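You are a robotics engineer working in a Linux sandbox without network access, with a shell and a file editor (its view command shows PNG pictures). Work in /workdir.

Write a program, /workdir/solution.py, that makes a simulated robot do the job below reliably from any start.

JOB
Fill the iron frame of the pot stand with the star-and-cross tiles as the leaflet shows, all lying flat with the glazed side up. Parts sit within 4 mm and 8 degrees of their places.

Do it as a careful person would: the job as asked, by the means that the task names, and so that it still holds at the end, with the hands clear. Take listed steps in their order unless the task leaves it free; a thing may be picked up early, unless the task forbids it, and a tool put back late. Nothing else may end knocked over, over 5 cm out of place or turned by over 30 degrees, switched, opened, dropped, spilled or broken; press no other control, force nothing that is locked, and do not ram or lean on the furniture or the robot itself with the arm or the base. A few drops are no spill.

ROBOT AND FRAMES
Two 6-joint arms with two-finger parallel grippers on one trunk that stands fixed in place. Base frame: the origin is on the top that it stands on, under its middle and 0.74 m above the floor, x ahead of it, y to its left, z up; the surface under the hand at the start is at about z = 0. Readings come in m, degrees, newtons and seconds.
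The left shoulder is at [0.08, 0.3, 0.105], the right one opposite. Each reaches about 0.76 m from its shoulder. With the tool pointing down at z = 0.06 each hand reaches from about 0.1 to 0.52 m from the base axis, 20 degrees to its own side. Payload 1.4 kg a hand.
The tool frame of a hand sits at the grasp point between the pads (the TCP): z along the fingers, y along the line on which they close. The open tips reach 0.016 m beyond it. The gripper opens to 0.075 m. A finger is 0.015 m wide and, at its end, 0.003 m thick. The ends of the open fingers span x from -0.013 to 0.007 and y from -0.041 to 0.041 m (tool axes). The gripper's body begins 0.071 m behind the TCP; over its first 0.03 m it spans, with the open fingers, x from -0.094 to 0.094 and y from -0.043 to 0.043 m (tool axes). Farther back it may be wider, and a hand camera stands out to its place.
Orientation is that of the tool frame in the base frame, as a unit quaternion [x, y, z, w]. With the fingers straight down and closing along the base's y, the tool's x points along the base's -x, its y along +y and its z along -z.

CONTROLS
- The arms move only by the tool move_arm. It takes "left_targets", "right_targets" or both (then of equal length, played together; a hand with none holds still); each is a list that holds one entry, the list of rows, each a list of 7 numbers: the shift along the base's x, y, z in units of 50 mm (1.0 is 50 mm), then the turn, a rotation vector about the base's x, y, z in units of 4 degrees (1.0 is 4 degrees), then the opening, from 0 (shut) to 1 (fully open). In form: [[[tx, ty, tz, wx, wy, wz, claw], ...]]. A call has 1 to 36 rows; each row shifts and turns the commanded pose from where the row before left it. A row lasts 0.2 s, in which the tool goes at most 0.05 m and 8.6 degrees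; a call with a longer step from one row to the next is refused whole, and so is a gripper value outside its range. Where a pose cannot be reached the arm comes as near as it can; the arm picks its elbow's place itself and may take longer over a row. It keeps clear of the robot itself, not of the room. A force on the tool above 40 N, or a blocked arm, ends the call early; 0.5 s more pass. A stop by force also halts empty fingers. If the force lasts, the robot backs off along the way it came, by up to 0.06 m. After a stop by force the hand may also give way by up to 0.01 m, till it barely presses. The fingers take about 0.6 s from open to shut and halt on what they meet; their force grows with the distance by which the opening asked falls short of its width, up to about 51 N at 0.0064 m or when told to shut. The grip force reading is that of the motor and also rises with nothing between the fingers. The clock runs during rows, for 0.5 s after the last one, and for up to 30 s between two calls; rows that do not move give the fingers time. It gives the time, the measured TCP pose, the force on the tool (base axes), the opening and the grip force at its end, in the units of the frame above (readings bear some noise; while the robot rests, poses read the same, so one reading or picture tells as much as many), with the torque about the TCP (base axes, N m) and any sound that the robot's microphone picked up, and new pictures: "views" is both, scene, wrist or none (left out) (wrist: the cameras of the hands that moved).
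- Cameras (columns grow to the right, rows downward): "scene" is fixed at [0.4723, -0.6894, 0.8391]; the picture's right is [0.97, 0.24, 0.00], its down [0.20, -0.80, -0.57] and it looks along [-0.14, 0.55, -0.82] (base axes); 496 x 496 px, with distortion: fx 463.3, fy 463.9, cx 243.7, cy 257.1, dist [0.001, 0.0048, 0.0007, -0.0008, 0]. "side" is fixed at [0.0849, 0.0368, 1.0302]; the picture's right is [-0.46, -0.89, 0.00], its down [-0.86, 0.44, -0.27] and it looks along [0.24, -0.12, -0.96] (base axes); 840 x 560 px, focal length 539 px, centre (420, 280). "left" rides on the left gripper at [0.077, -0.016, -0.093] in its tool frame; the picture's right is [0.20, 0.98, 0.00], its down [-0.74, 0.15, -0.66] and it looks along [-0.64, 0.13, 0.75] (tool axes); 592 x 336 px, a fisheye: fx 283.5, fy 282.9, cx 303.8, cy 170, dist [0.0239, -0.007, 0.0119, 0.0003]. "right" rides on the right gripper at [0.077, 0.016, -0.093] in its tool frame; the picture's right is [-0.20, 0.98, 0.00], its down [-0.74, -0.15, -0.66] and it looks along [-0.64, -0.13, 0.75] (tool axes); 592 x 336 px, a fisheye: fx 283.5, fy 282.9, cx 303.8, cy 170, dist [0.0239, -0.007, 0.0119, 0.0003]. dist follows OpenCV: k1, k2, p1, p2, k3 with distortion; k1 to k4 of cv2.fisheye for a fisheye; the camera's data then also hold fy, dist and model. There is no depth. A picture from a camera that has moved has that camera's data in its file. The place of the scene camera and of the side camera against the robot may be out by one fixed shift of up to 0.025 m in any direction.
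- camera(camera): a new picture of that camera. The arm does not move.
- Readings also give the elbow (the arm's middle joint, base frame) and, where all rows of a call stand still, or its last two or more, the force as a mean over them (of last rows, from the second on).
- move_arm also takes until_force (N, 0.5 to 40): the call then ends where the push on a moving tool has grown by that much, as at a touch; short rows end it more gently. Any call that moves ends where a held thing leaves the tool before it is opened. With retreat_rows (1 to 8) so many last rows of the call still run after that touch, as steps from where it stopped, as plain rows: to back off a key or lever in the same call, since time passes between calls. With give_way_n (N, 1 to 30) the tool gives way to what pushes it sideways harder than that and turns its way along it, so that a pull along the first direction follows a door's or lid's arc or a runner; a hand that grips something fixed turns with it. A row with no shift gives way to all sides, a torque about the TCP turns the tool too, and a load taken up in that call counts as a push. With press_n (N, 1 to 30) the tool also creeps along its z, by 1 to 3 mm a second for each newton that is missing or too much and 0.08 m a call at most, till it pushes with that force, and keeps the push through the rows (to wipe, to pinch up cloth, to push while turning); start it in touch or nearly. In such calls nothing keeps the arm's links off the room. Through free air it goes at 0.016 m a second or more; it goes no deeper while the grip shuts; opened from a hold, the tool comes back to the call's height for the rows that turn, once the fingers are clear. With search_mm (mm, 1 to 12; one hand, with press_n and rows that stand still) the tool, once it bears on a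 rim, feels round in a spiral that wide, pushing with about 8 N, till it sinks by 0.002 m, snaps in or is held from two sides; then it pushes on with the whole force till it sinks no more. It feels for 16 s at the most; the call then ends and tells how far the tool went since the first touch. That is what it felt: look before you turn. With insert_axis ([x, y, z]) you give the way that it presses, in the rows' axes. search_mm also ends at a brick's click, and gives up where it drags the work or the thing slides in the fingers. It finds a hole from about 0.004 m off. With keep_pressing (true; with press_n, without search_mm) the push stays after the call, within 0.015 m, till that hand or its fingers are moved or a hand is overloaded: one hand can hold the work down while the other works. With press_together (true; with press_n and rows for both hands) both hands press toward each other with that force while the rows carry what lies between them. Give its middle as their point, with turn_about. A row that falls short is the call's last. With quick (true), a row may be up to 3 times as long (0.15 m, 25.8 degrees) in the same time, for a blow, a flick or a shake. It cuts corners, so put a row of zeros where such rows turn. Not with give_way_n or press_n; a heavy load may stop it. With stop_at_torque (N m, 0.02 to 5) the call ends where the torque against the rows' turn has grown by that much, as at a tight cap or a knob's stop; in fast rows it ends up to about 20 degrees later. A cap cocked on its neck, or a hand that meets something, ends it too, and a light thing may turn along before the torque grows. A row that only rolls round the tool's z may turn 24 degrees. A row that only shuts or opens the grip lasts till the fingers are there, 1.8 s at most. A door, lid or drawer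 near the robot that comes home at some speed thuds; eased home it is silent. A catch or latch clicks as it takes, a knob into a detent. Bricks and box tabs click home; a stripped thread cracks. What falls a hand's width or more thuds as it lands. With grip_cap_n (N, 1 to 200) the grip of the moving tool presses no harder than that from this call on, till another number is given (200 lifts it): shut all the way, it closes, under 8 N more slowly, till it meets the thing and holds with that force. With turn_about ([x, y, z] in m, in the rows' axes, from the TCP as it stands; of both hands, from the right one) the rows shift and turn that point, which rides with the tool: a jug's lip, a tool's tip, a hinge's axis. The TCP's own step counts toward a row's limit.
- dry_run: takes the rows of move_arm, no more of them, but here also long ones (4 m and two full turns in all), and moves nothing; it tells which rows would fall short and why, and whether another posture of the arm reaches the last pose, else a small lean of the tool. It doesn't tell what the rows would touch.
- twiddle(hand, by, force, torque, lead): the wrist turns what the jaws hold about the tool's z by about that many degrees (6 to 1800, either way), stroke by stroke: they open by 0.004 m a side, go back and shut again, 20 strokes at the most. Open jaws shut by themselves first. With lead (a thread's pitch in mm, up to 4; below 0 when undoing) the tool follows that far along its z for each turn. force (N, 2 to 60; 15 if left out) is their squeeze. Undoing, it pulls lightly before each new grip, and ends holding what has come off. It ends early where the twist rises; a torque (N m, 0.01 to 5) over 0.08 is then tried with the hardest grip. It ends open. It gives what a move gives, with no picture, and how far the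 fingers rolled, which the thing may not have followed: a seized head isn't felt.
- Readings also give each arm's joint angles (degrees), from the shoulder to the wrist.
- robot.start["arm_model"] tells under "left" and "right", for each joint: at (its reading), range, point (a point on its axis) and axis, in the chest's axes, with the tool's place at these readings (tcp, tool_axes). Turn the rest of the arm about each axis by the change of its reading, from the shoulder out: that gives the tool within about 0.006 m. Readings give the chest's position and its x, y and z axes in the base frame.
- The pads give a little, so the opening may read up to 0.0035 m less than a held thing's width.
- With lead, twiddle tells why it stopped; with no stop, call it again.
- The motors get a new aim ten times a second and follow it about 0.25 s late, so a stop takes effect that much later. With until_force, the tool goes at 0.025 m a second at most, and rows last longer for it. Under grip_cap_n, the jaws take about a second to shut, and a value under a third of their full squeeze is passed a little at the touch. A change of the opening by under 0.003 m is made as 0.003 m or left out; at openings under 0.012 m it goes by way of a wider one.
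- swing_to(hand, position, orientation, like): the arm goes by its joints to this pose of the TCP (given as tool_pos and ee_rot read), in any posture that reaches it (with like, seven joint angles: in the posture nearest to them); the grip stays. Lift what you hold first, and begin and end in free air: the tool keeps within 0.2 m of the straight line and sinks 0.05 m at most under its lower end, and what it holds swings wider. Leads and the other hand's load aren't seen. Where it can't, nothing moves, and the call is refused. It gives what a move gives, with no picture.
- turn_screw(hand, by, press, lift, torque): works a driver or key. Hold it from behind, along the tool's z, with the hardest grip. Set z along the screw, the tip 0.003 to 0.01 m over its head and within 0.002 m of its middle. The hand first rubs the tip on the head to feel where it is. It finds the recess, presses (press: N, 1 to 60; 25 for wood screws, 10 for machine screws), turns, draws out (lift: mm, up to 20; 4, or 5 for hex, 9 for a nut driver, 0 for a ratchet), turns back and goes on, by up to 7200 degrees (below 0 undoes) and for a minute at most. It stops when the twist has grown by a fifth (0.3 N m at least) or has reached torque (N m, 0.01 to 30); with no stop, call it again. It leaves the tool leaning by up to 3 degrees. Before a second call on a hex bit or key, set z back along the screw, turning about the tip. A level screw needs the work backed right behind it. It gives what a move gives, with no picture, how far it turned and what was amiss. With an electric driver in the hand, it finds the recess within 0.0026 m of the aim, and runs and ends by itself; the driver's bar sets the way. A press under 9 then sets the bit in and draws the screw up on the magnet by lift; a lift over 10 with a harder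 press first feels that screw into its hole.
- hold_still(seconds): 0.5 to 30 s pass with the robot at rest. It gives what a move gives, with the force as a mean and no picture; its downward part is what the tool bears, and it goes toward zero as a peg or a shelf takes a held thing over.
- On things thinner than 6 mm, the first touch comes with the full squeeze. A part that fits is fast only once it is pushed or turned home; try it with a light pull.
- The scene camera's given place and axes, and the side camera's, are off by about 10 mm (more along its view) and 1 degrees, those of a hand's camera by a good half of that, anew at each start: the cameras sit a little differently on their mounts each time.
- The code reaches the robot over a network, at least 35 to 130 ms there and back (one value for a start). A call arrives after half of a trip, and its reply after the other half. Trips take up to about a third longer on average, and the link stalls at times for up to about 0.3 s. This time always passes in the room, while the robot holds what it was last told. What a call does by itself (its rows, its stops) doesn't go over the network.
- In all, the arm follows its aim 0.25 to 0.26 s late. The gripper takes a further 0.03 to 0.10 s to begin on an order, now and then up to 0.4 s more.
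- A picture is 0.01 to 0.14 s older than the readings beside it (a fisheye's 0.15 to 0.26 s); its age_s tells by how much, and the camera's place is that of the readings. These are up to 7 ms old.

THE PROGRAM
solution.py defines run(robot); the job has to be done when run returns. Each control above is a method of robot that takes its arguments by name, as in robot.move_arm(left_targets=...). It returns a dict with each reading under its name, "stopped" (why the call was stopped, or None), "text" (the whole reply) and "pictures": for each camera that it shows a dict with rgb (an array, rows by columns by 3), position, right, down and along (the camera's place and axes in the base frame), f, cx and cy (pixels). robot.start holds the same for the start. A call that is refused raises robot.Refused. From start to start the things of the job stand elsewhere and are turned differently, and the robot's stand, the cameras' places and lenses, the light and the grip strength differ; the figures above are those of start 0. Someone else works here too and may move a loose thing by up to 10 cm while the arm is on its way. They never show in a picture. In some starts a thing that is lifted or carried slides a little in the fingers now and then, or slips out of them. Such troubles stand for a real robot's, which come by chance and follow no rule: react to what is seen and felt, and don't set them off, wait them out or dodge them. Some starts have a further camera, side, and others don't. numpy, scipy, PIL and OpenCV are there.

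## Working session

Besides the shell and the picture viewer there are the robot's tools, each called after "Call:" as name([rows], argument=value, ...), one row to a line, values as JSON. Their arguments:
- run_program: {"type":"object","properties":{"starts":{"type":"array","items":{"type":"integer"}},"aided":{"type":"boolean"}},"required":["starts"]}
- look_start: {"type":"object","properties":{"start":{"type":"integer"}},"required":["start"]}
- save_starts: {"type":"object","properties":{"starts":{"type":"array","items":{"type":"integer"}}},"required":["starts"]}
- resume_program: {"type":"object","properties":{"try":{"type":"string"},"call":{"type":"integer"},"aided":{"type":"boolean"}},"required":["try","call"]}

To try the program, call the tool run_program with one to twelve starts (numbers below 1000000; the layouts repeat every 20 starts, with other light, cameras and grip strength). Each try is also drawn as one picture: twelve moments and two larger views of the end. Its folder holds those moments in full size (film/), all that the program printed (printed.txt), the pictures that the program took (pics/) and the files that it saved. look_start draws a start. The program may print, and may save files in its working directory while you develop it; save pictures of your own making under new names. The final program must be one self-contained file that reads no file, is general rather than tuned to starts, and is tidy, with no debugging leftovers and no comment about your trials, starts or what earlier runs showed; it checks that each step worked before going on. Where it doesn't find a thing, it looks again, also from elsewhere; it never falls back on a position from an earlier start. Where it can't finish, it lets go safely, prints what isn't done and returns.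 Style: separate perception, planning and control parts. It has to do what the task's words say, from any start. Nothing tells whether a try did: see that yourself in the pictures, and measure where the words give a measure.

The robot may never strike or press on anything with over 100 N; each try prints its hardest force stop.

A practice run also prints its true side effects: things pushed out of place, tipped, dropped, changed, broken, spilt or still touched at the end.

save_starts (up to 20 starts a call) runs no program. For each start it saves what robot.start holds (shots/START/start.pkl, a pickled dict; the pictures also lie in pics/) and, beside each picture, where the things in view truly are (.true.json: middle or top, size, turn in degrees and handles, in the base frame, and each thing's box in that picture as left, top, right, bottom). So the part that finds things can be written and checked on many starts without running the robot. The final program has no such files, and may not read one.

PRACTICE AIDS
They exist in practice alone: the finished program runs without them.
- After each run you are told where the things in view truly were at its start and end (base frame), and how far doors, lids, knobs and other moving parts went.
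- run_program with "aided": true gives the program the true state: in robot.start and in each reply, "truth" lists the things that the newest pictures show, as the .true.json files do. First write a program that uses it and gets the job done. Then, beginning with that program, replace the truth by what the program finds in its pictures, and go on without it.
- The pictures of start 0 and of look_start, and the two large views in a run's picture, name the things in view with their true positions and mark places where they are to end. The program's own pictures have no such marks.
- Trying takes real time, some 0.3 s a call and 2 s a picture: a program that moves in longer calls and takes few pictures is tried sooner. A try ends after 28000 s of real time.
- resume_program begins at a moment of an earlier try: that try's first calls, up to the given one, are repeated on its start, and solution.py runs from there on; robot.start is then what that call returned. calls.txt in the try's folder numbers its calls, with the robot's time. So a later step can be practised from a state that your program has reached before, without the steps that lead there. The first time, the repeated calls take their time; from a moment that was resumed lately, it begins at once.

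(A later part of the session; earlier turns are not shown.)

```bash
cd /workdir && wc src/*.py && cat src/0_head.py && cat src/4_hand.py
```

```text
   205   1056   7023 src/0_head.py
   311   2124  16278 src/1_see.py
   565   3837  29627 src/2_scene.py
   387   2938  21023 src/3_plan.py
   169    946   8163 src/4_hand.py
   530   2706  24712 src/5_job.py
  2167  13607 106826 total
"""Lays the star-and-cross tiles into the iron frame of the pot stand.

All lengths are in metres and all angles in radians; a pose is a 4 x 4 matrix.
A tile's pose lies on its glazed face, at the centre of its pattern. The frame's
pose lies on the table under its middle, x along the side that leads away from
the robot.
"""
import itertools
from contextlib import suppress

import cv2
import numpy as np
from numpy.linalg import inv, norm
from scipy.spatial.transform import Rotation

MM = 0.001
DEG = np.pi / 180


# =============================================================================
# Geometry
# =============================================================================

def pose(rotation=np.eye(3), position=(0, 0, 0)):
    T = np.eye(4)
    T[:3, :3] = rotation
    T[:3, 3] = position
    return T


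def turn(axis, angle):
    """Rotation matrix (or an array of them) about coordinate axis 0, 1 or 2."""
    angle = np.asarray(angle, float)
    j, k = (axis + 1) % 3, (axis + 2) % 3
    R = np.zeros(angle.shape + (3, 3))
    R[..., axis, axis] = 1
    R[..., j, j] = R[..., k, k] = np.cos(angle)
    R[..., k, j] = np.sin(angle)
    R[..., j, k] = -np.sin(angle)
    return R


def level(x=0.0, y=0.0, z=0.0, yaw=0.0):
    return pose(turn(2, yaw), (x, y, z))


def downward(x, y, z, yaw=0.0, lean=0.0):
    """A tool pose with the fingers down, leaning forward about their closing line."""
    return pose(turn(2, yaw) @ turn(1, np.pi - lean), (x, y, z))


def raised(T, height):
    return level(z=height) @ T


def yaw_of(T):
    return np.arctan2(T[1, 0] - T[0, 1], T[0, 0] + T[1, 1])


def tilt_of(T):
    return np.arccos(np.clip(T[2, 2], -1, 1))


def levelled(T, z):
    return level(T[0, 3], T[1, 3], z, yaw_of(T))


def wrap(angle, period=2 * np.pi):
    return (angle + period / 2) % period - period / 2


def twist(v):
    return pose(Rotation.from_rotvec(v[3:]).as_matrix(), v[:3])


def untwist(T):
    return np.r_[T[:3, 3], Rotation.from_matrix(T[:3, :3]).as_rotvec()]


def difference(A, B):
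    """Shift and rotation vector, in base axes, that take pose A to pose B."""
    spin = Rotation.from_matrix(B[:3, :3] @ A[:3, :3].T).as_rotvec()
    return np.r_[B[:3, 3] - A[:3, 3], spin]


def moved(T, d):
    """The inverse of difference()."""
    return pose(Rotation.from_rotvec(d[3:]).as_matrix() @ T[:3, :3], T[:3, 3] + d[:3])


def apply(T, points):
    return points @ T[:3, :3].T + T[:3, 3]


def at_height(xy, z=0.0):
    return np.concatenate([xy, np.full(xy.shape[:-1] + (1,), z)], -1)


def grid(xs, ys):
    return np.stack(np.meshgrid(xs, ys), -1)


def spread(x, y, z, roll, pitch, yaw):
    """Standard deviations of a pose, given in millimetres and degrees."""
    return np.array([x * MM, y * MM, z * MM, roll * DEG, pitch * DEG, yaw * DEG])


def jacobian(f, n, step=1e-5):
    """Value and forward-difference Jacobian of f at the zero vector of length n."""
    value = f(np.zeros(n))
    return value, np.stack([(f(e * step) - value) / step for e in np.eye(n)], -1)


def depth_in(polygon, points):
    """Distance of points from a polygon's border: positive inside, negative outside."""
    nearest = np.full(points.shape[:-1], np.inf)
    inside = np.zeros(points.shape[:-1], bool)
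    for a, b in zip(polygon, np.roll(polygon, -1, 0)):
        e = b - a
        dx, dy = points[..., 0] - a[0], points[..., 1] - a[1]
        t = np.clip((dx * e[0] + dy * e[1]) / (e @ e), 0, 1)
        nearest = np.minimum(nearest, np.hypot(dx - t * e[0], dy - t * e[1]))
        inside ^= ((dy >= 0) != (dy >= e[1])) & ((dx * e[1] - dy * e[0]) * e[1] < 0)
    return np.where(inside, nearest, -nearest)


def along_border(polygon, per_side):
    ends = zip(polygon, np.roll(polygon, -1, 0))
    return np.concatenate([np.linspace(a, b, per_side, endpoint=False) for a, b in ends])


# =============================================================================
# The kit and the leaflet
# =============================================================================

PITCH = 72 * MM             # period of the star-and-cross pattern
JOINT = 0.6 * MM            # each tile is this much smaller all round than its cell
BEVEL = 0.25 * MM           # and its glazed face smaller again by this
THICKNESS = 16 * MM
TRAY_FLOOR = 6 * MM
FRAME_OUTER, FRAME_INNER = 84.1 * MM, 72.5 * MM
FRAME_RIM, FRAME_FLOOR = 18 * MM, 7 * MM
OUTER_FOOT, INNER_FOOT = 2.2 * MM, 7.4 * MM     # the heights at which the wall's lower edges show
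LAID_TOP = FRAME_FLOOR + THICKNESS

# Shape, then the colours of the ground, the petals and the petals' eyes.
TEAL = ((45, 125, 130), (12, 58, 72), (150, 195, 200))
SORTS = {
    'yellow corner': ('corner', ((200, 155, 60), (115, 62, 28), (230, 220, 195))),
    'teal edge': ('edge', TEAL),
    'blue star': ('star', ((25, 28, 95), (225, 225, 222), (185, 150, 70))),
    'cream star': ('star', ((225, 220, 212), (110, 45, 30), (25, 25, 100))),
    'teal cross': ('cross', TEAL),
}
SYMMETRY = {'corner': 1, 'edge': 1, 'star': 8, 'cross': 4}


def places(x, y, yaw, quarters):
    return [level(yaw=k * np.pi / 2) @ level(x, y, LAID_TOP, yaw) for k in quarters]


# The leaflet's steps in their order, each with its places in the frame.
LEAFLET = {
    'yellow corner': places(-PITCH, -PITCH, 0, range(4)),
    'teal edge': places(0, -PITCH, 0, range(4)),
    'blue star': places(PITCH / 2, -PITCH / 2, 0, (0, 2)),
    'cream star': places(PITCH / 2, PITCH / 2, 0, (0, 2)),
    'teal cross': places(0, 0, 0, (0,)),
}


def outline_of(shape):
    """An edge tile is the +y half of a cross, a corner tile its +x +y quarter."""
    tip = PITCH / 2
    a = tip / np.sqrt(2)
    b = tip - a
    quarter = np.array([[tip, 0], [a, b], [a, a] if shape == 'star' else [b, b], [b, a]])
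    whole = np.concatenate([quarter @ turn(2, k * np.pi / 2)[:2, :2].T for k in range(4)])
    cell = {'edge': whole[:9], 'corner': np.r_[whole[:5], [[0, 0]]]}.get(shape, whole)
    side = np.roll(cell, -1, 0) - cell
    after = side[:, ::-1] * (-1, 1) / norm(side, axis=1)[:, None]
    before = np.roll(after, 1, 0)
    return cell + JOINT * (after + before) / (1 + (after * before).sum(1))[:, None]


def painting_of(shape, points):
    """How deep points lie within the petals and within the petals' eyes."""
    radius = norm(points, axis=-1) / MM
    bearing = np.arctan2(points[..., 1], points[..., 0])
    sector = np.pi / (4 if shape == 'star' else 2)

    def petals(start, end, half_width, phase=0.0):
        angle = wrap(bearing + phase, sector)
        share = (radius * np.cos(angle) - start) / (end - start)
        depth = half_width * np.sin(np.pi * share) - np.abs(radius * np.sin(angle))
        return np.where((share > 0) & (share < 1), depth, -1)

    if shape == 'star':
        outer = np.maximum(petals(7.05, 31.7, 4.5), petals(17.1, 23.1, 1.2, sector / 2))
        inner = petals(12.1, 26.1, 2)
    else:
        outer, inner = petals(7, 32, 6), petals(12.5, 26.5, 2)
    return np.maximum(5.6 - radius, outer) * MM, np.maximum(2.9 - radius, inner) * MM


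# =============================================================================
# Control: one arm
# =============================================================================

ROW_SHIFT, ROW_TURN = 50 * MM, 4 * DEG      # units of move_arm's rows
FULL_OPENING = 75 * MM
EMPTY = 3 * MM              # fingers that close further than this hold nothing
FREE_AIR = 50 * MM          # with its TCP above this the hand touches nothing
JOINT_JITTER = np.radians([0.2, 0.15, 0.15, 0.08, 0.08, 0.08])
JOINT_SETS = [list(s) for n in range(7) for s in itertools.combinations(range(6), n)]


class Interrupted(Exception):
    """A move ended early: the hand met something, or lost what it held."""


class Hand:
    """An arm with its gripper and camera. Poses given to it are true poses, as seen."""

    def __init__(self, robot, side):
        self.robot, self.side = robot, side
        self.chain = Chain(robot.start['arm_model'][side], np.array(robot.start['chest position']))
        self.mount, self.calibrated = MOUNTS[side], False
        # How far the true tool is off its reading: height, and tilt about the arm's two level axes.
        self.error = np.zeros(3)
        self.doubt = np.diag(spread(0, 0, 5, 3, 3, 0)[2:5] ** 2)
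        # How far each joint stays behind its command, going down and going up.
        self.lag = np.outer((-1, 1), np.radians([0.35, 0.8, 0.8, 0.5, 0.45, 0.55]))
        # The tile held, the grip on it, and its pose in the tool frame now and when it was taken.
        self.held = self.grip = self.load = self.taken = None
        self.take(robot.start)
        self.command, self.claw = self.read, self.opening
        self.last_viewed = self.read

    def take(self, reply):
        self.reply = reply
        self.read = pose(Rotation.from_quat(reply[self.side + '_ee_rot']).as_matrix(),
                         reply[self.side + '_tool_pos'])
        self.q = self.chain.joints(self.read)
        self.opening = reply[self.side + '_gripper_width']

    def true_pose(self, T, error):
        heading = turn(2, self.chain.joints(T)[..., 0])
        tilt = heading @ Rotation.from_rotvec([error[1], error[2], 0]).as_matrix() @ np.swapaxes(heading, -1, -2)
        T = raised(T, error[0])
        T[..., :3, :3] = tilt @ T[..., :3, :3]
        return T

    def read_pose(self, T):
        """The reading that the tool has at true pose T."""
        return self.true_pose(T, -self.error)

    @property
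    def tool(self):
        return self.true_pose(self.read, self.error)

    def play(self, way, claw=None, views='none'):
        """Sends joint angles as rows of tool poses."""
        self.claw = self.claw if claw is None else min(claw, FULL_OPENING)
        rows, at = [], self.command
        for q in way:
            goal = self.chain.tool(np.clip(q, self.chain.low + 0.5 * DEG, self.chain.high - 0.5 * DEG))
            d = difference(at, goal)
            parts = int(max(norm(d[:3]) / (48 * MM), norm(d[3:]) / (8.3 * DEG))) + 1
            rows += [[*(d[:3] / ROW_SHIFT / parts), *(d[3:] / ROW_TURN / parts), self.claw / FULL_OPENING]] * parts
            at = goal
        rows = np.array(rows, float).tolist()
        for first in range(0, len(rows), 36):
            self.take(self.robot.move_arm(**{self.side + '_targets': [rows[first:first + 36]]},
                                          views=views if first + 36 >= len(rows) else 'none'))
            fell_short = any(key.startswith(self.side + ' hand out of reach') for key in self.reply)
            if self.reply['stopped'] or fell_short:
                reason = self.reply['stopped'] or 'the arm fell short'
                self.resume()
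                raise Interrupted(reason)
        self.command = at
        if self.held and self.opening < EMPTY:
            raise Interrupted('the fingers are empty')

    def resume(self):
        """After a move that ended early, commands the very pose that the arm is in."""
        self.command = self.read
        try:
            self.take(self.robot.swing_to(
                hand=self.side, position=self.reply[self.side + '_tool_pos'],
                orientation=self.reply[self.side + '_ee_rot'], like=self.reply[self.side + '_joint angles']))
        except self.robot.Refused:
            pass

    def wait(self, rows, claw=None, views='none'):
        self.play([self.chain.joints(self.command)] * rows, claw, views)

    def travel(self, *poses, claw=None, step=22 * MM):
        """Goes through poses in free air, commanding ahead of each joint by its lag."""
        way, at = [], self.q
        lead = self.chain.joints(self.command) - at
        underside = np.array([[0, side * self.opening / 2, TIP] for side in (1, -1)])
        if self.held:
            underside = apply(self.load, at_height(self.held.shape.outline, -THICKNESS))
        for T in poses:
            goal = np.clip(self.chain.joints(self.read_pose(T)), self.chain.low, self.chain.high)
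            for q in self.chain.path(at, goal, step, 6.5 * DEG, underside):
                lead = np.clip(lead + 4 * (q - at), *self.lag)
                way.append(q + lead)
                at = q
        before = self.q
        self.play(way + way[-1:], claw)
        if self.read[2, 3] < FREE_AIR:
            return
        if np.abs(self.q - at).max() > 3 * DEG:
            self.resume()
            raise Interrupted('the arm did not get where it was sent')
        for sense in (0, 1):
            pulled = (lead == self.lag[sense]) & (np.abs(self.q - before) > DEG)
            found = np.clip(way[-1] - self.q - self.lag[sense], -0.6 * DEG, 0.6 * DEG)
            self.lag[sense] += 0.3 * pulled * found

    def miss(self, T):
        """How far the work's point (the held tile's foot, or the fingertips) is from tool pose T."""
        work = level(z=TIP)
        if self.held:
            work = self.load @ level(*self.held.shape.middle[:2], -THICKNESS)
        return difference(self.tool @ work, T @ work), work

    def nudge(self, T, tolerance):
        """One correction toward T, by those joints whose move gains more than their jitter loses."""
        miss, work = self.miss(T)
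        here = self.chain.tool(self.q) @ work
        _, J = jacobian(lambda d: difference(here, self.chain.tool(self.q + d) @ work), 6)
        J, miss = J / tolerance[:, None], miss / tolerance
        options = []
        for joints in JOINT_SETS:
            d = np.zeros(6)
            d[joints] = np.linalg.lstsq(J[:, joints], miss, rcond=None)[0]
            options.append((norm(miss - J @ d) ** 2 + ((J * JOINT_JITTER)[:, joints] ** 2).sum(), tuple(d)))
        d = np.array(min(options)[1])
        lead = self.chain.joints(self.command) - self.q
        spare = 0.12 * DEG
        lead = np.where(d > 0, np.clip(lead, self.lag[1] - spare, self.lag[1] + DEG), lead)
        lead = np.where(d < 0, np.clip(lead, self.lag[0] - DEG, self.lag[0] + spare), lead)
        aim = self.q + d + lead
        while norm(difference(self.read, self.chain.tool(aim))[3:]) > 3.4 * DEG:
            aim = self.q + 0.9 * (aim - self.q)
        self.play([aim] * 2)

    def settle(self, T, tolerance, tries=6):
        """Corrects until the readings are within tolerance of T. Returns whether they got there."""
        for _ in range(tries):
            if np.all(np.abs(self.miss(T)[0]) < tolerance):
                return True
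            self.nudge(T, tolerance)
        return bool(np.all(np.abs(self.miss(T)[0]) < tolerance))

    def relax(self):
        """Takes the strain off the joints by commanding where they are."""
        self.play([np.clip(self.chain.joints(self.command), *(self.q + 0.6 * self.lag))])

    def view(self):
        """A fresh picture from this hand's camera."""
        self.wait(1, views='wrist')
        d = difference(self.last_viewed, self.read)
        way = min(1.0, 0.15 + norm(d[:3]) / 0.15 + norm(d[3:]) / 1.5)
        self.doubt = self.doubt + np.diag((way * spread(0, 0, 2.5, 0.8, 0.8, 0)[2:5]) ** 2)
        self.last_viewed = self.read
        view = View(self.reply['pictures'][self.side], self.tool @ self.mount)
        view.hide_fingers(self.tool, self.opening)
        return view
```

```bash
cd /workdir && cat src/5_job.py
```

```text
# =============================================================================
# Control: the job
# =============================================================================

LOOSE_AIM = spread(1.0, 1.0, 1.2, 1.5, 1.5, 1.0)
FINE_AIM = spread(0.35, 0.35, 0.7, 1.2, 1.2, 0.4)
CRUISE = LAID_TOP + LIFT + TIP - BITE       # the TCP's least height on the way
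LOOK_HEIGHT = 0.125
ROOM = 0.9 * MM             # the room wanted all round a tile before it is brought to its place
NO_ROOM = -0.8 * MM         # with less than this it is not even tried
SHOVES = 2                  # the most pushes that a tile gets to make room for the next
MOST_CORRECTIONS = 6
MOST_SETBACKS = 30
# Viewpoints of the right hand as (distance, heading in degrees) from its shoulder; the left mirrors them.
VIEWPOINTS = ((0.30, -38), (0.23, 14), (0.33, 20), (0.17, -8), (0.21, -42), (0.37, -30), (0.41, -16),
              (0.31, -14), (0.32, 48), (0.21, 55), (0.17, 26), (0.41, 40), (0.41, 10), (0.41, -48),
              (0.29, -66), (0.40, 66))
SURVEY = {'right': VIEWPOINTS, 'left': ((0.33, 20), (0.32, 48), (0.21, 55), (0.41, 42), (0.23, 14), (0.41, 10))}
# Viewpoints from which to look for bare ground.
GROUND_SURVEY = {'right': ((0.30, -38), (0.21, -42), (0.32, 48), (0.21, 55), (0.31, -14)),
                 'left': ((0.32, 48), (0.21, 55), (0.41, 42), (0.33, 20), (0.30, -38))}


class Setback(Exception):
    """A step did not work out; the job looks again and plans anew."""


class Impasse(Exception):
    """There is no way to go on."""


class Job:
    def __init__(self, robot):
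        self.right, self.left = self.hands = Hand(robot, 'right'), Hand(robot, 'left')
        self.scene = Scene()
        self.hand = self.left           # the one at work
        self.move = None                # the plan for the tile in hand
        self.wanted_room = ROOM
        self.frame_lost = False
        self.last_loss = np.array([0.35, -0.2, 0.0])

    # ---- moving about ----

    def viewpoint(self, hand, distance, degrees):
        heading = degrees * DEG * (1 if hand is self.right else -1)
        x, y = hand.chain.base[:2] + distance * np.array([np.cos(heading), np.sin(heading)])
        lean = np.interp(distance, (0.17, 0.21, 0.33, 0.41), (-11, 0, 0, 11)) * DEG
        return downward(x, y, LOOK_HEIGHT, heading, lean)

    def viewpoint_on(self, hand, point, short_by=0.01):
        x, y = point[:2] - hand.chain.base[:2]
        degrees = np.arctan2(y, x) / DEG * (1 if hand is self.right else -1)
        return self.viewpoint(hand, np.clip(np.hypot(x, y) - short_by, 0.17, 0.41), np.clip(degrees, -70, 70))

    def go(self, T, claw=None):
        """Rises first if need be, crosses over and comes down on T."""
        hand = self.hand
        for _ in range(3):
            if hand.tool[2, 3] < CRUISE - 8 * MM:
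                hand.travel(raised(hand.tool, CRUISE - hand.tool[2, 3]), step=10 * MM)
        if hand.tool[2, 3] < CRUISE - 12 * MM:
            raise Interrupted('the hand does not rise')
        over = [raised(T, CRUISE - T[2, 3])] if T[2, 3] < CRUISE - 4 * MM else []
        hand.travel(*over, T, claw=None if hand.held else claw)

    def park(self):
        self.go(self.viewpoint(self.hand, 0.28, -30))

    def use(self, hand):
        """Changes hands, sending the other out of the way."""
        if hand is not self.hand:
            self.park()
            self.scene.change_hands(self.hand, hand)
            self.hand = hand

    # ---- looking round ----

    def calibrate(self, viewpoints):
        """Finds how the camera sits on the hand, from a picture of its fingers before a bright ground."""
        hand, best = self.hand, 0.0
        for point in viewpoints:
            self.go(self.viewpoint(hand, *point), FULL_OPENING)
            hand.wait(1, views='wrist')
            mount, share = fit_mount(hand.reply['pictures'][hand.side], hand.side, hand.opening)
            if share > best:
                hand.mount, best = mount, share
            if best > 0.85:
                break
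        hand.calibrated = True

    def survey(self, hand):
        """A hand calibrates its camera and looks over its side of the table."""
        scene, sorts = self.scene, list(LEAFLET)
        self.use(hand)
        self.calibrate(SURVEY[hand.side][:4])
        for point in SURVEY[hand.side]:
            self.go(self.viewpoint(hand, *point))
            scene.discover(hand, on_trays=True)
            if hand is self.left and not any(map(scene.lacks, sorts[2:])):
                break
            if scene.frame is not None and not any(map(scene.lacks, sorts[:2])):
                break

    def search(self, near, sort=None):
        """Looks for a missing tile or else the frame, first close to where it was, then everywhere.

        A tile is looked for lying flat, and failing that lying askew.
        """
        hands = [self.hand] if self.hand.held else self.hands
        looks = [(hand, self.viewpoint(hand, *point)) for hand in hands for point in VIEWPOINTS]
        looks += [(hand, self.viewpoint_on(hand, near, short_by)) for hand in hands
                  for short_by in ((0.01, 0.07, -0.04) if sort else (0.06, 0.12))]
        looks.sort(key=lambda look: norm(look[1][:2, 3] - near[:2]) + 0.08 * (look[0] is not self.hand))
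        for some in (looks[:5], looks[5:]):
            for askew in (False, True) if sort else (False,):
                for hand, T in some:
                    self.use(hand)
                    self.go(T, FULL_OPENING)
                    seen = self.scene.discover(hand, wanted=sort, askew=askew)
                    if not self.scene.lacks(sort) if sort else 'frame' in seen:
                        return True
        return False

    def see(self, tile):
        """Looks at a loose tile that lies under the hand; forgets it if it is not there."""
        if tile not in self.scene.observe(self.hand, tile):
            self.forget(tile)

    def forget(self, tile):
        self.last_loss = self.scene.middle_of(tile)
        self.scene.tiles.remove(tile)
        raise Setback(f'the {tile.sort} tile is not where it was')

    def see_frame(self, focus=None):
        """Looks at the frame under the hand, which is known by its border or by the tiles in it."""
        seen = self.scene.observe(self.hand, focus)
        if 'frame' not in seen and sum(tile in seen for tile in self.scene.laid()) < 2:
            self.frame_lost = True
            raise Setback('the frame is not where it was')
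        return seen

    def by_readiness(self):
        return sorted(self.hands, key=lambda hand: hand is not self.hand)

    # ---- picking up ----

    def fetch(self, sort):
        """Chooses the next tile of a sort and picks it up."""
        scene = self.scene
        move = best_assignment(self.hands, scene, sort)
        if move.cost > DETOUR + 0.5:
            middle = scene.middle_of(move.tile)
            self.use(min(self.hands, key=lambda hand: (pick_costs(hand, scene, move.tile).min(),
                                                       norm(middle - hand.chain.base))))
            self.go(self.viewpoint_on(self.hand, middle), FULL_OPENING)
            self.see(move.tile)
            move = self.plan_relay(move.tile, move.place, move)
        self.use(move.hand)
        grasp = move.tile.T @ move.pick_turn @ move.grip.tool
        try:
            self.pick(move)
        except (Setback, Interrupted):
            scene.failed_grasps.append(grasp)
            raise

    def pick(self, move):
        hand, tile, grip, scene = move.hand, move.tile, move.grip, self.scene

        def goal(height=0.0, standoff=0.0):
            return tile.T @ move.pick_turn @ level(*standoff * grip.outward[:2], height) @ grip.tool

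        def arrive(height, standoff, aim, enough):
            for _ in range(4):
                hand.settle(goal(height, standoff), aim, 3)
                # Between the fingers a tile may be too shaded to be recognised.
                if tile not in scene.observe(hand, tile) and height:
                    self.forget(tile)
                if np.all(np.abs(hand.miss(goal(height, standoff))[0]) < enough):
                    return
            raise Setback(f'the fingers do not get to the {tile.sort} tile')

        self.go(raised(goal(), LIFT), FULL_OPENING)
        self.see(tile)
        gap, standoff = approach(scene, tile, tile.T @ move.pick_turn, grip)
        hover = grip.bite + 6 * MM
        hand.travel(goal(hover, standoff), step=10 * MM)
        arrive(hover, standoff, LOOSE_AIM, spread(*[0.4 * gap / MM] * 2, 3, 3, 3, 3))
        hand.wait(2, claw=grip.width + 2 * gap)
        if gap < 6 * MM:
            hand.settle(goal(grip.bite + MM, standoff), 0.6 * LOOSE_AIM, 4)
        hand.travel(goal(1.5 * MM, standoff), step=4 * MM)
        hand.settle(goal(0, standoff), 1.5 * LOOSE_AIM, 3)
        if hand.miss(goal(0, standoff))[0][2] < -3.5 * MM:
            raise Setback(f'the fingers do not get down beside the {tile.sort} tile')
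        arrive(0, 0, 0.7 * LOOSE_AIM, spread(1.8, 1.8, 1.8, 3, 3, 3))
        load = grip.squared(inv(hand.tool) @ tile.T @ move.pick_turn)
        hand.wait(4, claw=0)
        if abs(hand.opening - grip.width) > 5 * MM:
            self.let_go(grip)
            raise Setback(f'the fingers did not close on the {tile.sort} tile as planned')
        scene.tiles.remove(tile)
        hand.held, hand.grip, hand.load, hand.taken = tile, grip, load, load
        self.move = move
        hand.travel(raised(hand.tool, LIFT), step=10 * MM)
        scene.observe(hand)

    def let_go(self, grip):
        """Opens the fingers a little and draws them straight up."""
        hand = self.hand
        hand.relax()
        hand.held = None
        hand.wait(2, claw=grip.width + 8 * MM)
        hand.travel(raised(hand.tool, max(CRUISE - hand.tool[2, 3], 15 * MM)), step=6 * MM)
        hand.wait(2, claw=FULL_OPENING)

    # ---- putting down ----

    def tool_for(self, T, height=0.0):
        """The tool pose that brings the held tile to a height above pose T."""
        return raised(T, height) @ inv(self.hand.load)

    def deliver(self):
        """Lays the held tile if a place is within reach, and otherwise sets it down."""
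        hand, move, scene = self.hand, self.move, self.scene
        move.attempts += 1
        if move.spot is None and move.attempts <= 2 and move.tile.sort == scene.due() and not scene.strays():
            costs = [(easiest_turn(hand, scene, scene.frame @ place)[1] + 3 * (place is not move.place), k)
                     for k, place in enumerate(scene.open_places(move.tile.sort))]
            cost, k = min(costs, default=(np.inf, 0))
            if np.isfinite(cost):
                return self.lay(scene.open_places(move.tile.sort)[k])
        if move.spot is None or move.attempts > 1:
            move.spot = self.plan_relay(move.tile, move.place).spot
        self.set_down(move.spot)

    def plan_relay(self, tile, place, direct=None):
        """Looks for bare ground at which to grip the tile anew, unless the direct move is better."""
        hand, scene = self.hand, self.scene
        moves = [direct] if direct else []
        for looks, point in enumerate(GROUND_SURVEY[hand.side], 1):
            self.go(self.viewpoint(hand, *point), FULL_OPENING)
            scene.observe(hand)
            view = hand.view()
            if hand.held:
                scene.track_held(hand, view)
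            spots, spare_room = scene.free_spots(view, tile.shape.radius + 6 * MM)
            if len(spots):
                moves.append(relay_move(hand, self.hands, scene, tile, place, spots, spare_room))
            if any(move.cost < DETOUR + 1.5 * looks for move in moves if move is not direct or looks > 1):
                break
        if not any(np.isfinite(move.cost) for move in moves):
            raise Impasse(f'there is no way to move the {tile.sort} tile')
        return min(moves, key=lambda move: move.cost)

    def set_down(self, spot):
        """Rests the held tile at a free spot, to be picked up in another way."""
        hand, tile = self.hand, self.hand.held
        spot = spot @ easiest_turn(hand, self.scene, spot)[0]
        self.go(self.tool_for(spot, LIFT))
        self.scene.observe(hand)
        hand.travel(self.tool_for(spot, 3 * MM), step=8 * MM)
        hand.travel(self.tool_for(spot, -FRAME_FLOOR - MM), step=2.5 * MM)
        rest = hand.tool @ hand.load
        tile.T, tile.on_tray, tile.flat = levelled(rest, rest[2, 3]), False, True
        self.scene.tiles.append(tile)
        self.let_go(hand.grip)
        self.see(tile)

    def lay(self, place):
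        """Lines the held tile up over its place, lowers it in, pushes it home and lets go."""
        hand, tile, scene = self.hand, self.hand.held, self.scene
        shape = tile.shape
        spin = easiest_turn(hand, scene, scene.frame @ place)[0]
        by_wall = shape.name in ('corner', 'edge')
        aim = LOOSE_AIM if by_wall else FINE_AIM
        above = THICKNESS + 2.5 * MM

        def goal(local, height):
            return self.tool_for(scene.frame @ local @ spin, height)

        def line_up():
            hand.travel(goal(entry_pose(scene, shape, place)[0], above + 2 * MM), step=5 * MM)
            for _ in range(6):
                hand.settle(goal(entry_pose(scene, shape, place)[0], above), aim, 4)
                self.see_frame()
                entry, room = entry_pose(scene, shape, place)
                if np.all(np.abs(hand.miss(goal(entry, above))[0]) < 1.7 * aim):
                    break
            return entry

        def enters(entry):
            for height in THICKNESS + np.array([0.7, -1.2, -3.5]) * MM:
                hand.settle(goal(entry, height), aim, 3)
            self.see_frame()
            foot = apply(inv(scene.frame) @ hand.tool @ hand.load, shape.middle)[2] - THICKNESS
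            return foot < LAID_TOP - 1.8 * MM

        for other in scene.tiles:
            other.shoves = 0
        self.go(goal(entry_pose(scene, shape, place)[0], LIFT))
        self.see_frame()
        for _ in range(3):
            if entry_pose(scene, shape, place)[1] < NO_ROOM:
                self.move.attempts += 1
                scene.disturb(shape, place, TOUCHED)
                raise Setback(f'there is no room for the {tile.sort} tile')
            entry = line_up()
            if enters(entry):
                break
            scene.disturb(shape, place)
        else:
            self.wanted_room += 0.4 * MM
            raise Setback(f'the {tile.sort} tile does not go into its place')
        end = level(*2 * MM * home_direction(shape, place)) @ place if by_wall else entry
        seat = release_height(hand, scene, end @ spin)
        hand.travel(goal(entry, seat + MM), step=2 * MM)
        hand.settle(goal(entry, seat + 0.5 * MM), LOOSE_AIM, 2)
        if by_wall:
            hand.travel(goal(end, seat + 0.5 * MM), step=1.5 * MM)
            hand.settle(goal(end, seat + 0.5 * MM), 0.6 * LOOSE_AIM, 2)
        tile.place, tile.flat, tile.corrections = place, True, 0
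        tile.T = levelled(inv(scene.frame) @ hand.tool @ hand.load, LAID_TOP)
        scene.tiles.append(tile)
        scene.disturb(shape, tile.T)
        self.wanted_room = ROOM
        self.let_go(hand.grip)
        self.see_frame(tile)

    # ---- checking and correcting ----

    def amiss(self):
        """Laid tiles that call for a correction; one that has had some is judged more mildly."""
        done = not self.scene.due()
        return [tile for tile in self.scene.laid() if tile.corrections < MOST_CORRECTIONS and not (
            tile.flat and lies_at(tile.shape, tile.T, tile.place, 1.25 if done or tile.corrections > 1 else 1))]

    def look_over(self, tile):
        """Looks closely at a laid tile, from other sides too if need be; forgets it if it is gone."""
        for hand, T in lookouts(self.by_readiness(), self.scene, tile.shape, tile.T)[:3]:
            self.use(hand)
            self.go(T, FULL_OPENING)
            if tile in self.see_frame(tile):
                tile.doubt = SURE
                return
        self.forget(tile)

    def correct(self, tile):
        """Pushes a tile home or presses it down; takes it up again if it is too far out for that."""
        self.look_over(tile)
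        if tile not in self.amiss():
            return
        scene = self.scene
        tile.corrections += 1
        shift, angle = misplacement(tile.shape, tile.T, tile.place)
        top = apply(tile.T, tile.shape.face)[:, 2].max() - LAID_TOP
        if top > THICKNESS - 2 * MM or norm(shift[:2]) > 15 * MM or abs(angle) > 25 * DEG or (
                top > 5 * MM and tile.corrections > 2):
            return scene.release(tile)
        if tile.flat or norm(shift[:2]) > 4 * MM:
            # A tile that is shut in is reached by way of the stars next to it.
            stars = [other for _, other in scene.around(tile.shape, tile.T) if other.shape.name == 'star']
            for pushed in [tile] + stars:
                if self.shove(best_shove(self.by_readiness(), scene, pushed)):
                    return
        self.tamp(tile)

    def make_room(self, sort):
        """Pushes aside or gives up a tile that narrows an open place. Returns whether there was one."""
        scene, shape = self.scene, shape_of(sort)
        for place in scene.open_places(sort):
            if any(tile.doubt > MM for _, tile in scene.around(shape, place)):
                for hand, T in lookouts(self.by_readiness(), scene, shape, place)[:1]:
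                    self.use(hand)
                    self.go(T, FULL_OPENING)
                    self.see_frame()
            room, neighbours = entry_pose(scene, shape, place)[1], scene.around(shape, place)
            for gap, tile in neighbours:
                narrow = room < self.wanted_room and gap < self.wanted_room + 0.2 * MM
                if narrow and tile.shoves < SHOVES and self.shove(best_shove(self.by_readiness(), scene, tile, place)):
                    return True
            if room < NO_ROOM and can_take_up(self.hands, scene, neighbours[0][1]):
                scene.release(neighbours[0][1])
                return True
        return False

    def shove(self, shove):
        """Lowers the shut fingers beside a laid tile and pushes it along, if there is a way to."""
        if shove is None:
            return False
        hand, tile, scene = shove.hand, shove.tile, self.scene

        def start(height=0.0):
            return raised(scene.frame @ levelled(tile.T, LAID_TOP) @ shove.start, height)

        tile.shoves += 1
        self.use(hand)
        self.go(start(LIFT), 0)
        self.see_frame(tile)
        hand.travel(start(PROBE_DEPTH + 5 * MM), step=8 * MM)
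        self.see_frame(tile)
        hand.settle(start(PROBE_DEPTH + 3 * MM), LOOSE_AIM, 4)
        hand.travel(start(), step=3 * MM)
        hand.settle(start(), 1.5 * LOOSE_AIM, 2)
        scene.disturb(tile.shape, tile.T)
        if hand.miss(start())[0][2] < -4.5 * MM:
            raise Setback(f'the fingers do not get down beside the {tile.sort} tile')
        retreat, end = hand.tool, shove.goal @ shove.touch
        tile.T = level(*shove.wish, yaw_of(shove.goal))
        for _ in range(3):
            hand.travel(scene.frame @ end, step=1.5 * MM)
            hand.settle(scene.frame @ end, 0.7 * LOOSE_AIM, 2)
            # The arm yields more than its readings tell; a picture shows where the tile has got to.
            seen = self.see_frame(tile)
            scene.disturb(tile.shape, tile.T)
            if tile not in seen or norm(shove.remainder()) < 0.7 * MM:
                break
            short = hand.miss(scene.frame @ end)[0][:3] @ scene.frame[:3, :2]
            end = level(*(1.3 * shove.remainder() - short)) @ end
        hand.travel(retreat, step=3 * MM)
        self.go(raised(hand.tool, LIFT), FULL_OPENING)
        self.see_frame(tile)
        return True

    def tamp(self, tile):
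        """Presses on a tile's highest part with the shut fingers, and draws it toward its place."""
        hand, scene = self.hand, self.scene
        face = tile.shape.face[depth_in(tile.shape.outline, tile.shape.face[:, :2]) > 3.5 * MM]
        face = apply(scene.pose_of(tile), face)
        point = face[(face[:, 2] - 0.03 * norm(face - scene.middle_of(tile), axis=1)).argmax()]
        T = pose(hand.tool[:3, :3], point) @ level(z=-TIP)
        shift = scene.frame[:3, :3] @ misplacement(tile.shape, tile.T, tile.place)[0]
        hand.travel(raised(T, 8 * MM), claw=0, step=8 * MM)
        hand.settle(raised(T, 5 * MM), LOOSE_AIM, 3)
        scene.disturb(tile.shape, tile.T)
        pressed = raised(T, LAID_TOP - point[2] - 3 * MM)
        hand.travel(pressed, level(*-shift[:2]) @ pressed, step=2 * MM)
        self.look_over(tile)

    def inspect(self):
        """Looks at the finished work from above, and closely at each tile that this leaves in doubt."""
        self.use(min(self.hands, key=lambda hand: norm(self.scene.frame[:2, 3] - hand.chain.base[:2])))
        unseen = self.scene.laid()
        for short_by in (0.06, 0.0):
            self.go(self.viewpoint_on(self.hand, self.scene.frame[:3, 3], short_by), FULL_OPENING)
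            seen = self.scene.observe(self.hand, most_laid=len(self.scene.tiles))
            unseen = [tile for tile in unseen if tile not in seen or seen[tile].seen < 0.7]
        for tile in unseen:
            self.look_over(tile)
        return not self.amiss()

    # ---- the whole ----

    def advance(self):
        """Takes the next step. Returns whether the job is done."""
        scene, sort = self.scene, self.scene.due()
        waiting = [hand for hand in (self.left, self.right) if not hand.calibrated]
        unsure = [tile for tile in scene.laid() if tile.doubt > JOSTLED]
        if waiting:
            self.survey(waiting[0])
        elif scene.frame is None or self.frame_lost:
            if not self.search(self.last_loss if scene.frame is None else scene.frame[:3, 3]):
                raise Impasse('the frame is nowhere to be seen')
            self.frame_lost = False
        elif self.hand.held:
            self.deliver()
        elif sort and scene.lacks(sort):
            if not self.search(self.last_loss, sort):
                raise Impasse(f'a {sort} tile is nowhere to be seen')
        elif scene.strays():
            self.fetch(scene.strays()[0].sort)
        elif unsure:
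            self.look_over(unsure[0])
        elif self.amiss():
            self.correct(self.amiss()[0])
        elif sort:
            if not self.make_room(sort):
                self.fetch(sort)
        else:
            return self.inspect()
        return False

    def regroup(self):
        """After a setback, finds out whether the fingers still hold their tile, and doubts the laid ones."""
        hand, tile = self.hand, self.hand.held
        hand.held = None
        with suppress(Interrupted):
            hand.wait(3)
        if tile and hand.opening >= EMPTY:
            hand.held = tile
        elif tile:
            self.last_loss = apply(hand.tool @ hand.load, tile.shape.middle)
        for tile in self.scene.laid():
            tile.doubt = max(tile.doubt, JOSTLED)

    def withdraw(self):
        """Lowers whatever is still held, lets go and takes the hand clear."""
        hand = self.hand
        if hand.held:
            with suppress(Interrupted):
                hand.travel(raised(hand.tool, THICKNESS - (hand.tool @ hand.load)[2, 3]), step=3 * MM)
            with suppress(Interrupted):
                self.let_go(hand.grip)
        with suppress(Interrupted):
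            self.park()

    def run(self):
        done, setbacks = False, 0
        try:
            for _ in range(200):
                try:
                    done = self.advance()
                except (Setback, Interrupted, self.hand.robot.Refused) as trouble:
                    print(f'Setback: {trouble}.')
                    setbacks += 1
                    self.regroup()
                if done or setbacks > MOST_SETBACKS:
                    break
        except Impasse as reason:
            print(f'Cannot go on: {reason}.')
        self.withdraw()
        good = [tile.sort for tile in self.scene.laid() if tile.flat and lies_at(tile.shape, tile.T, tile.place, 1.4)]
        for sort, sort_places in LEAFLET.items():
            if good.count(sort) < len(sort_places):
                print(f'Not done: {len(sort_places) - good.count(sort)} of {len(sort_places)} {sort} tiles.')
        if done and len(good) == sum(map(len, LEAFLET.values())):
            print('All tiles lie flat in their places.')


def run(robot):
    Job(robot).run()
```

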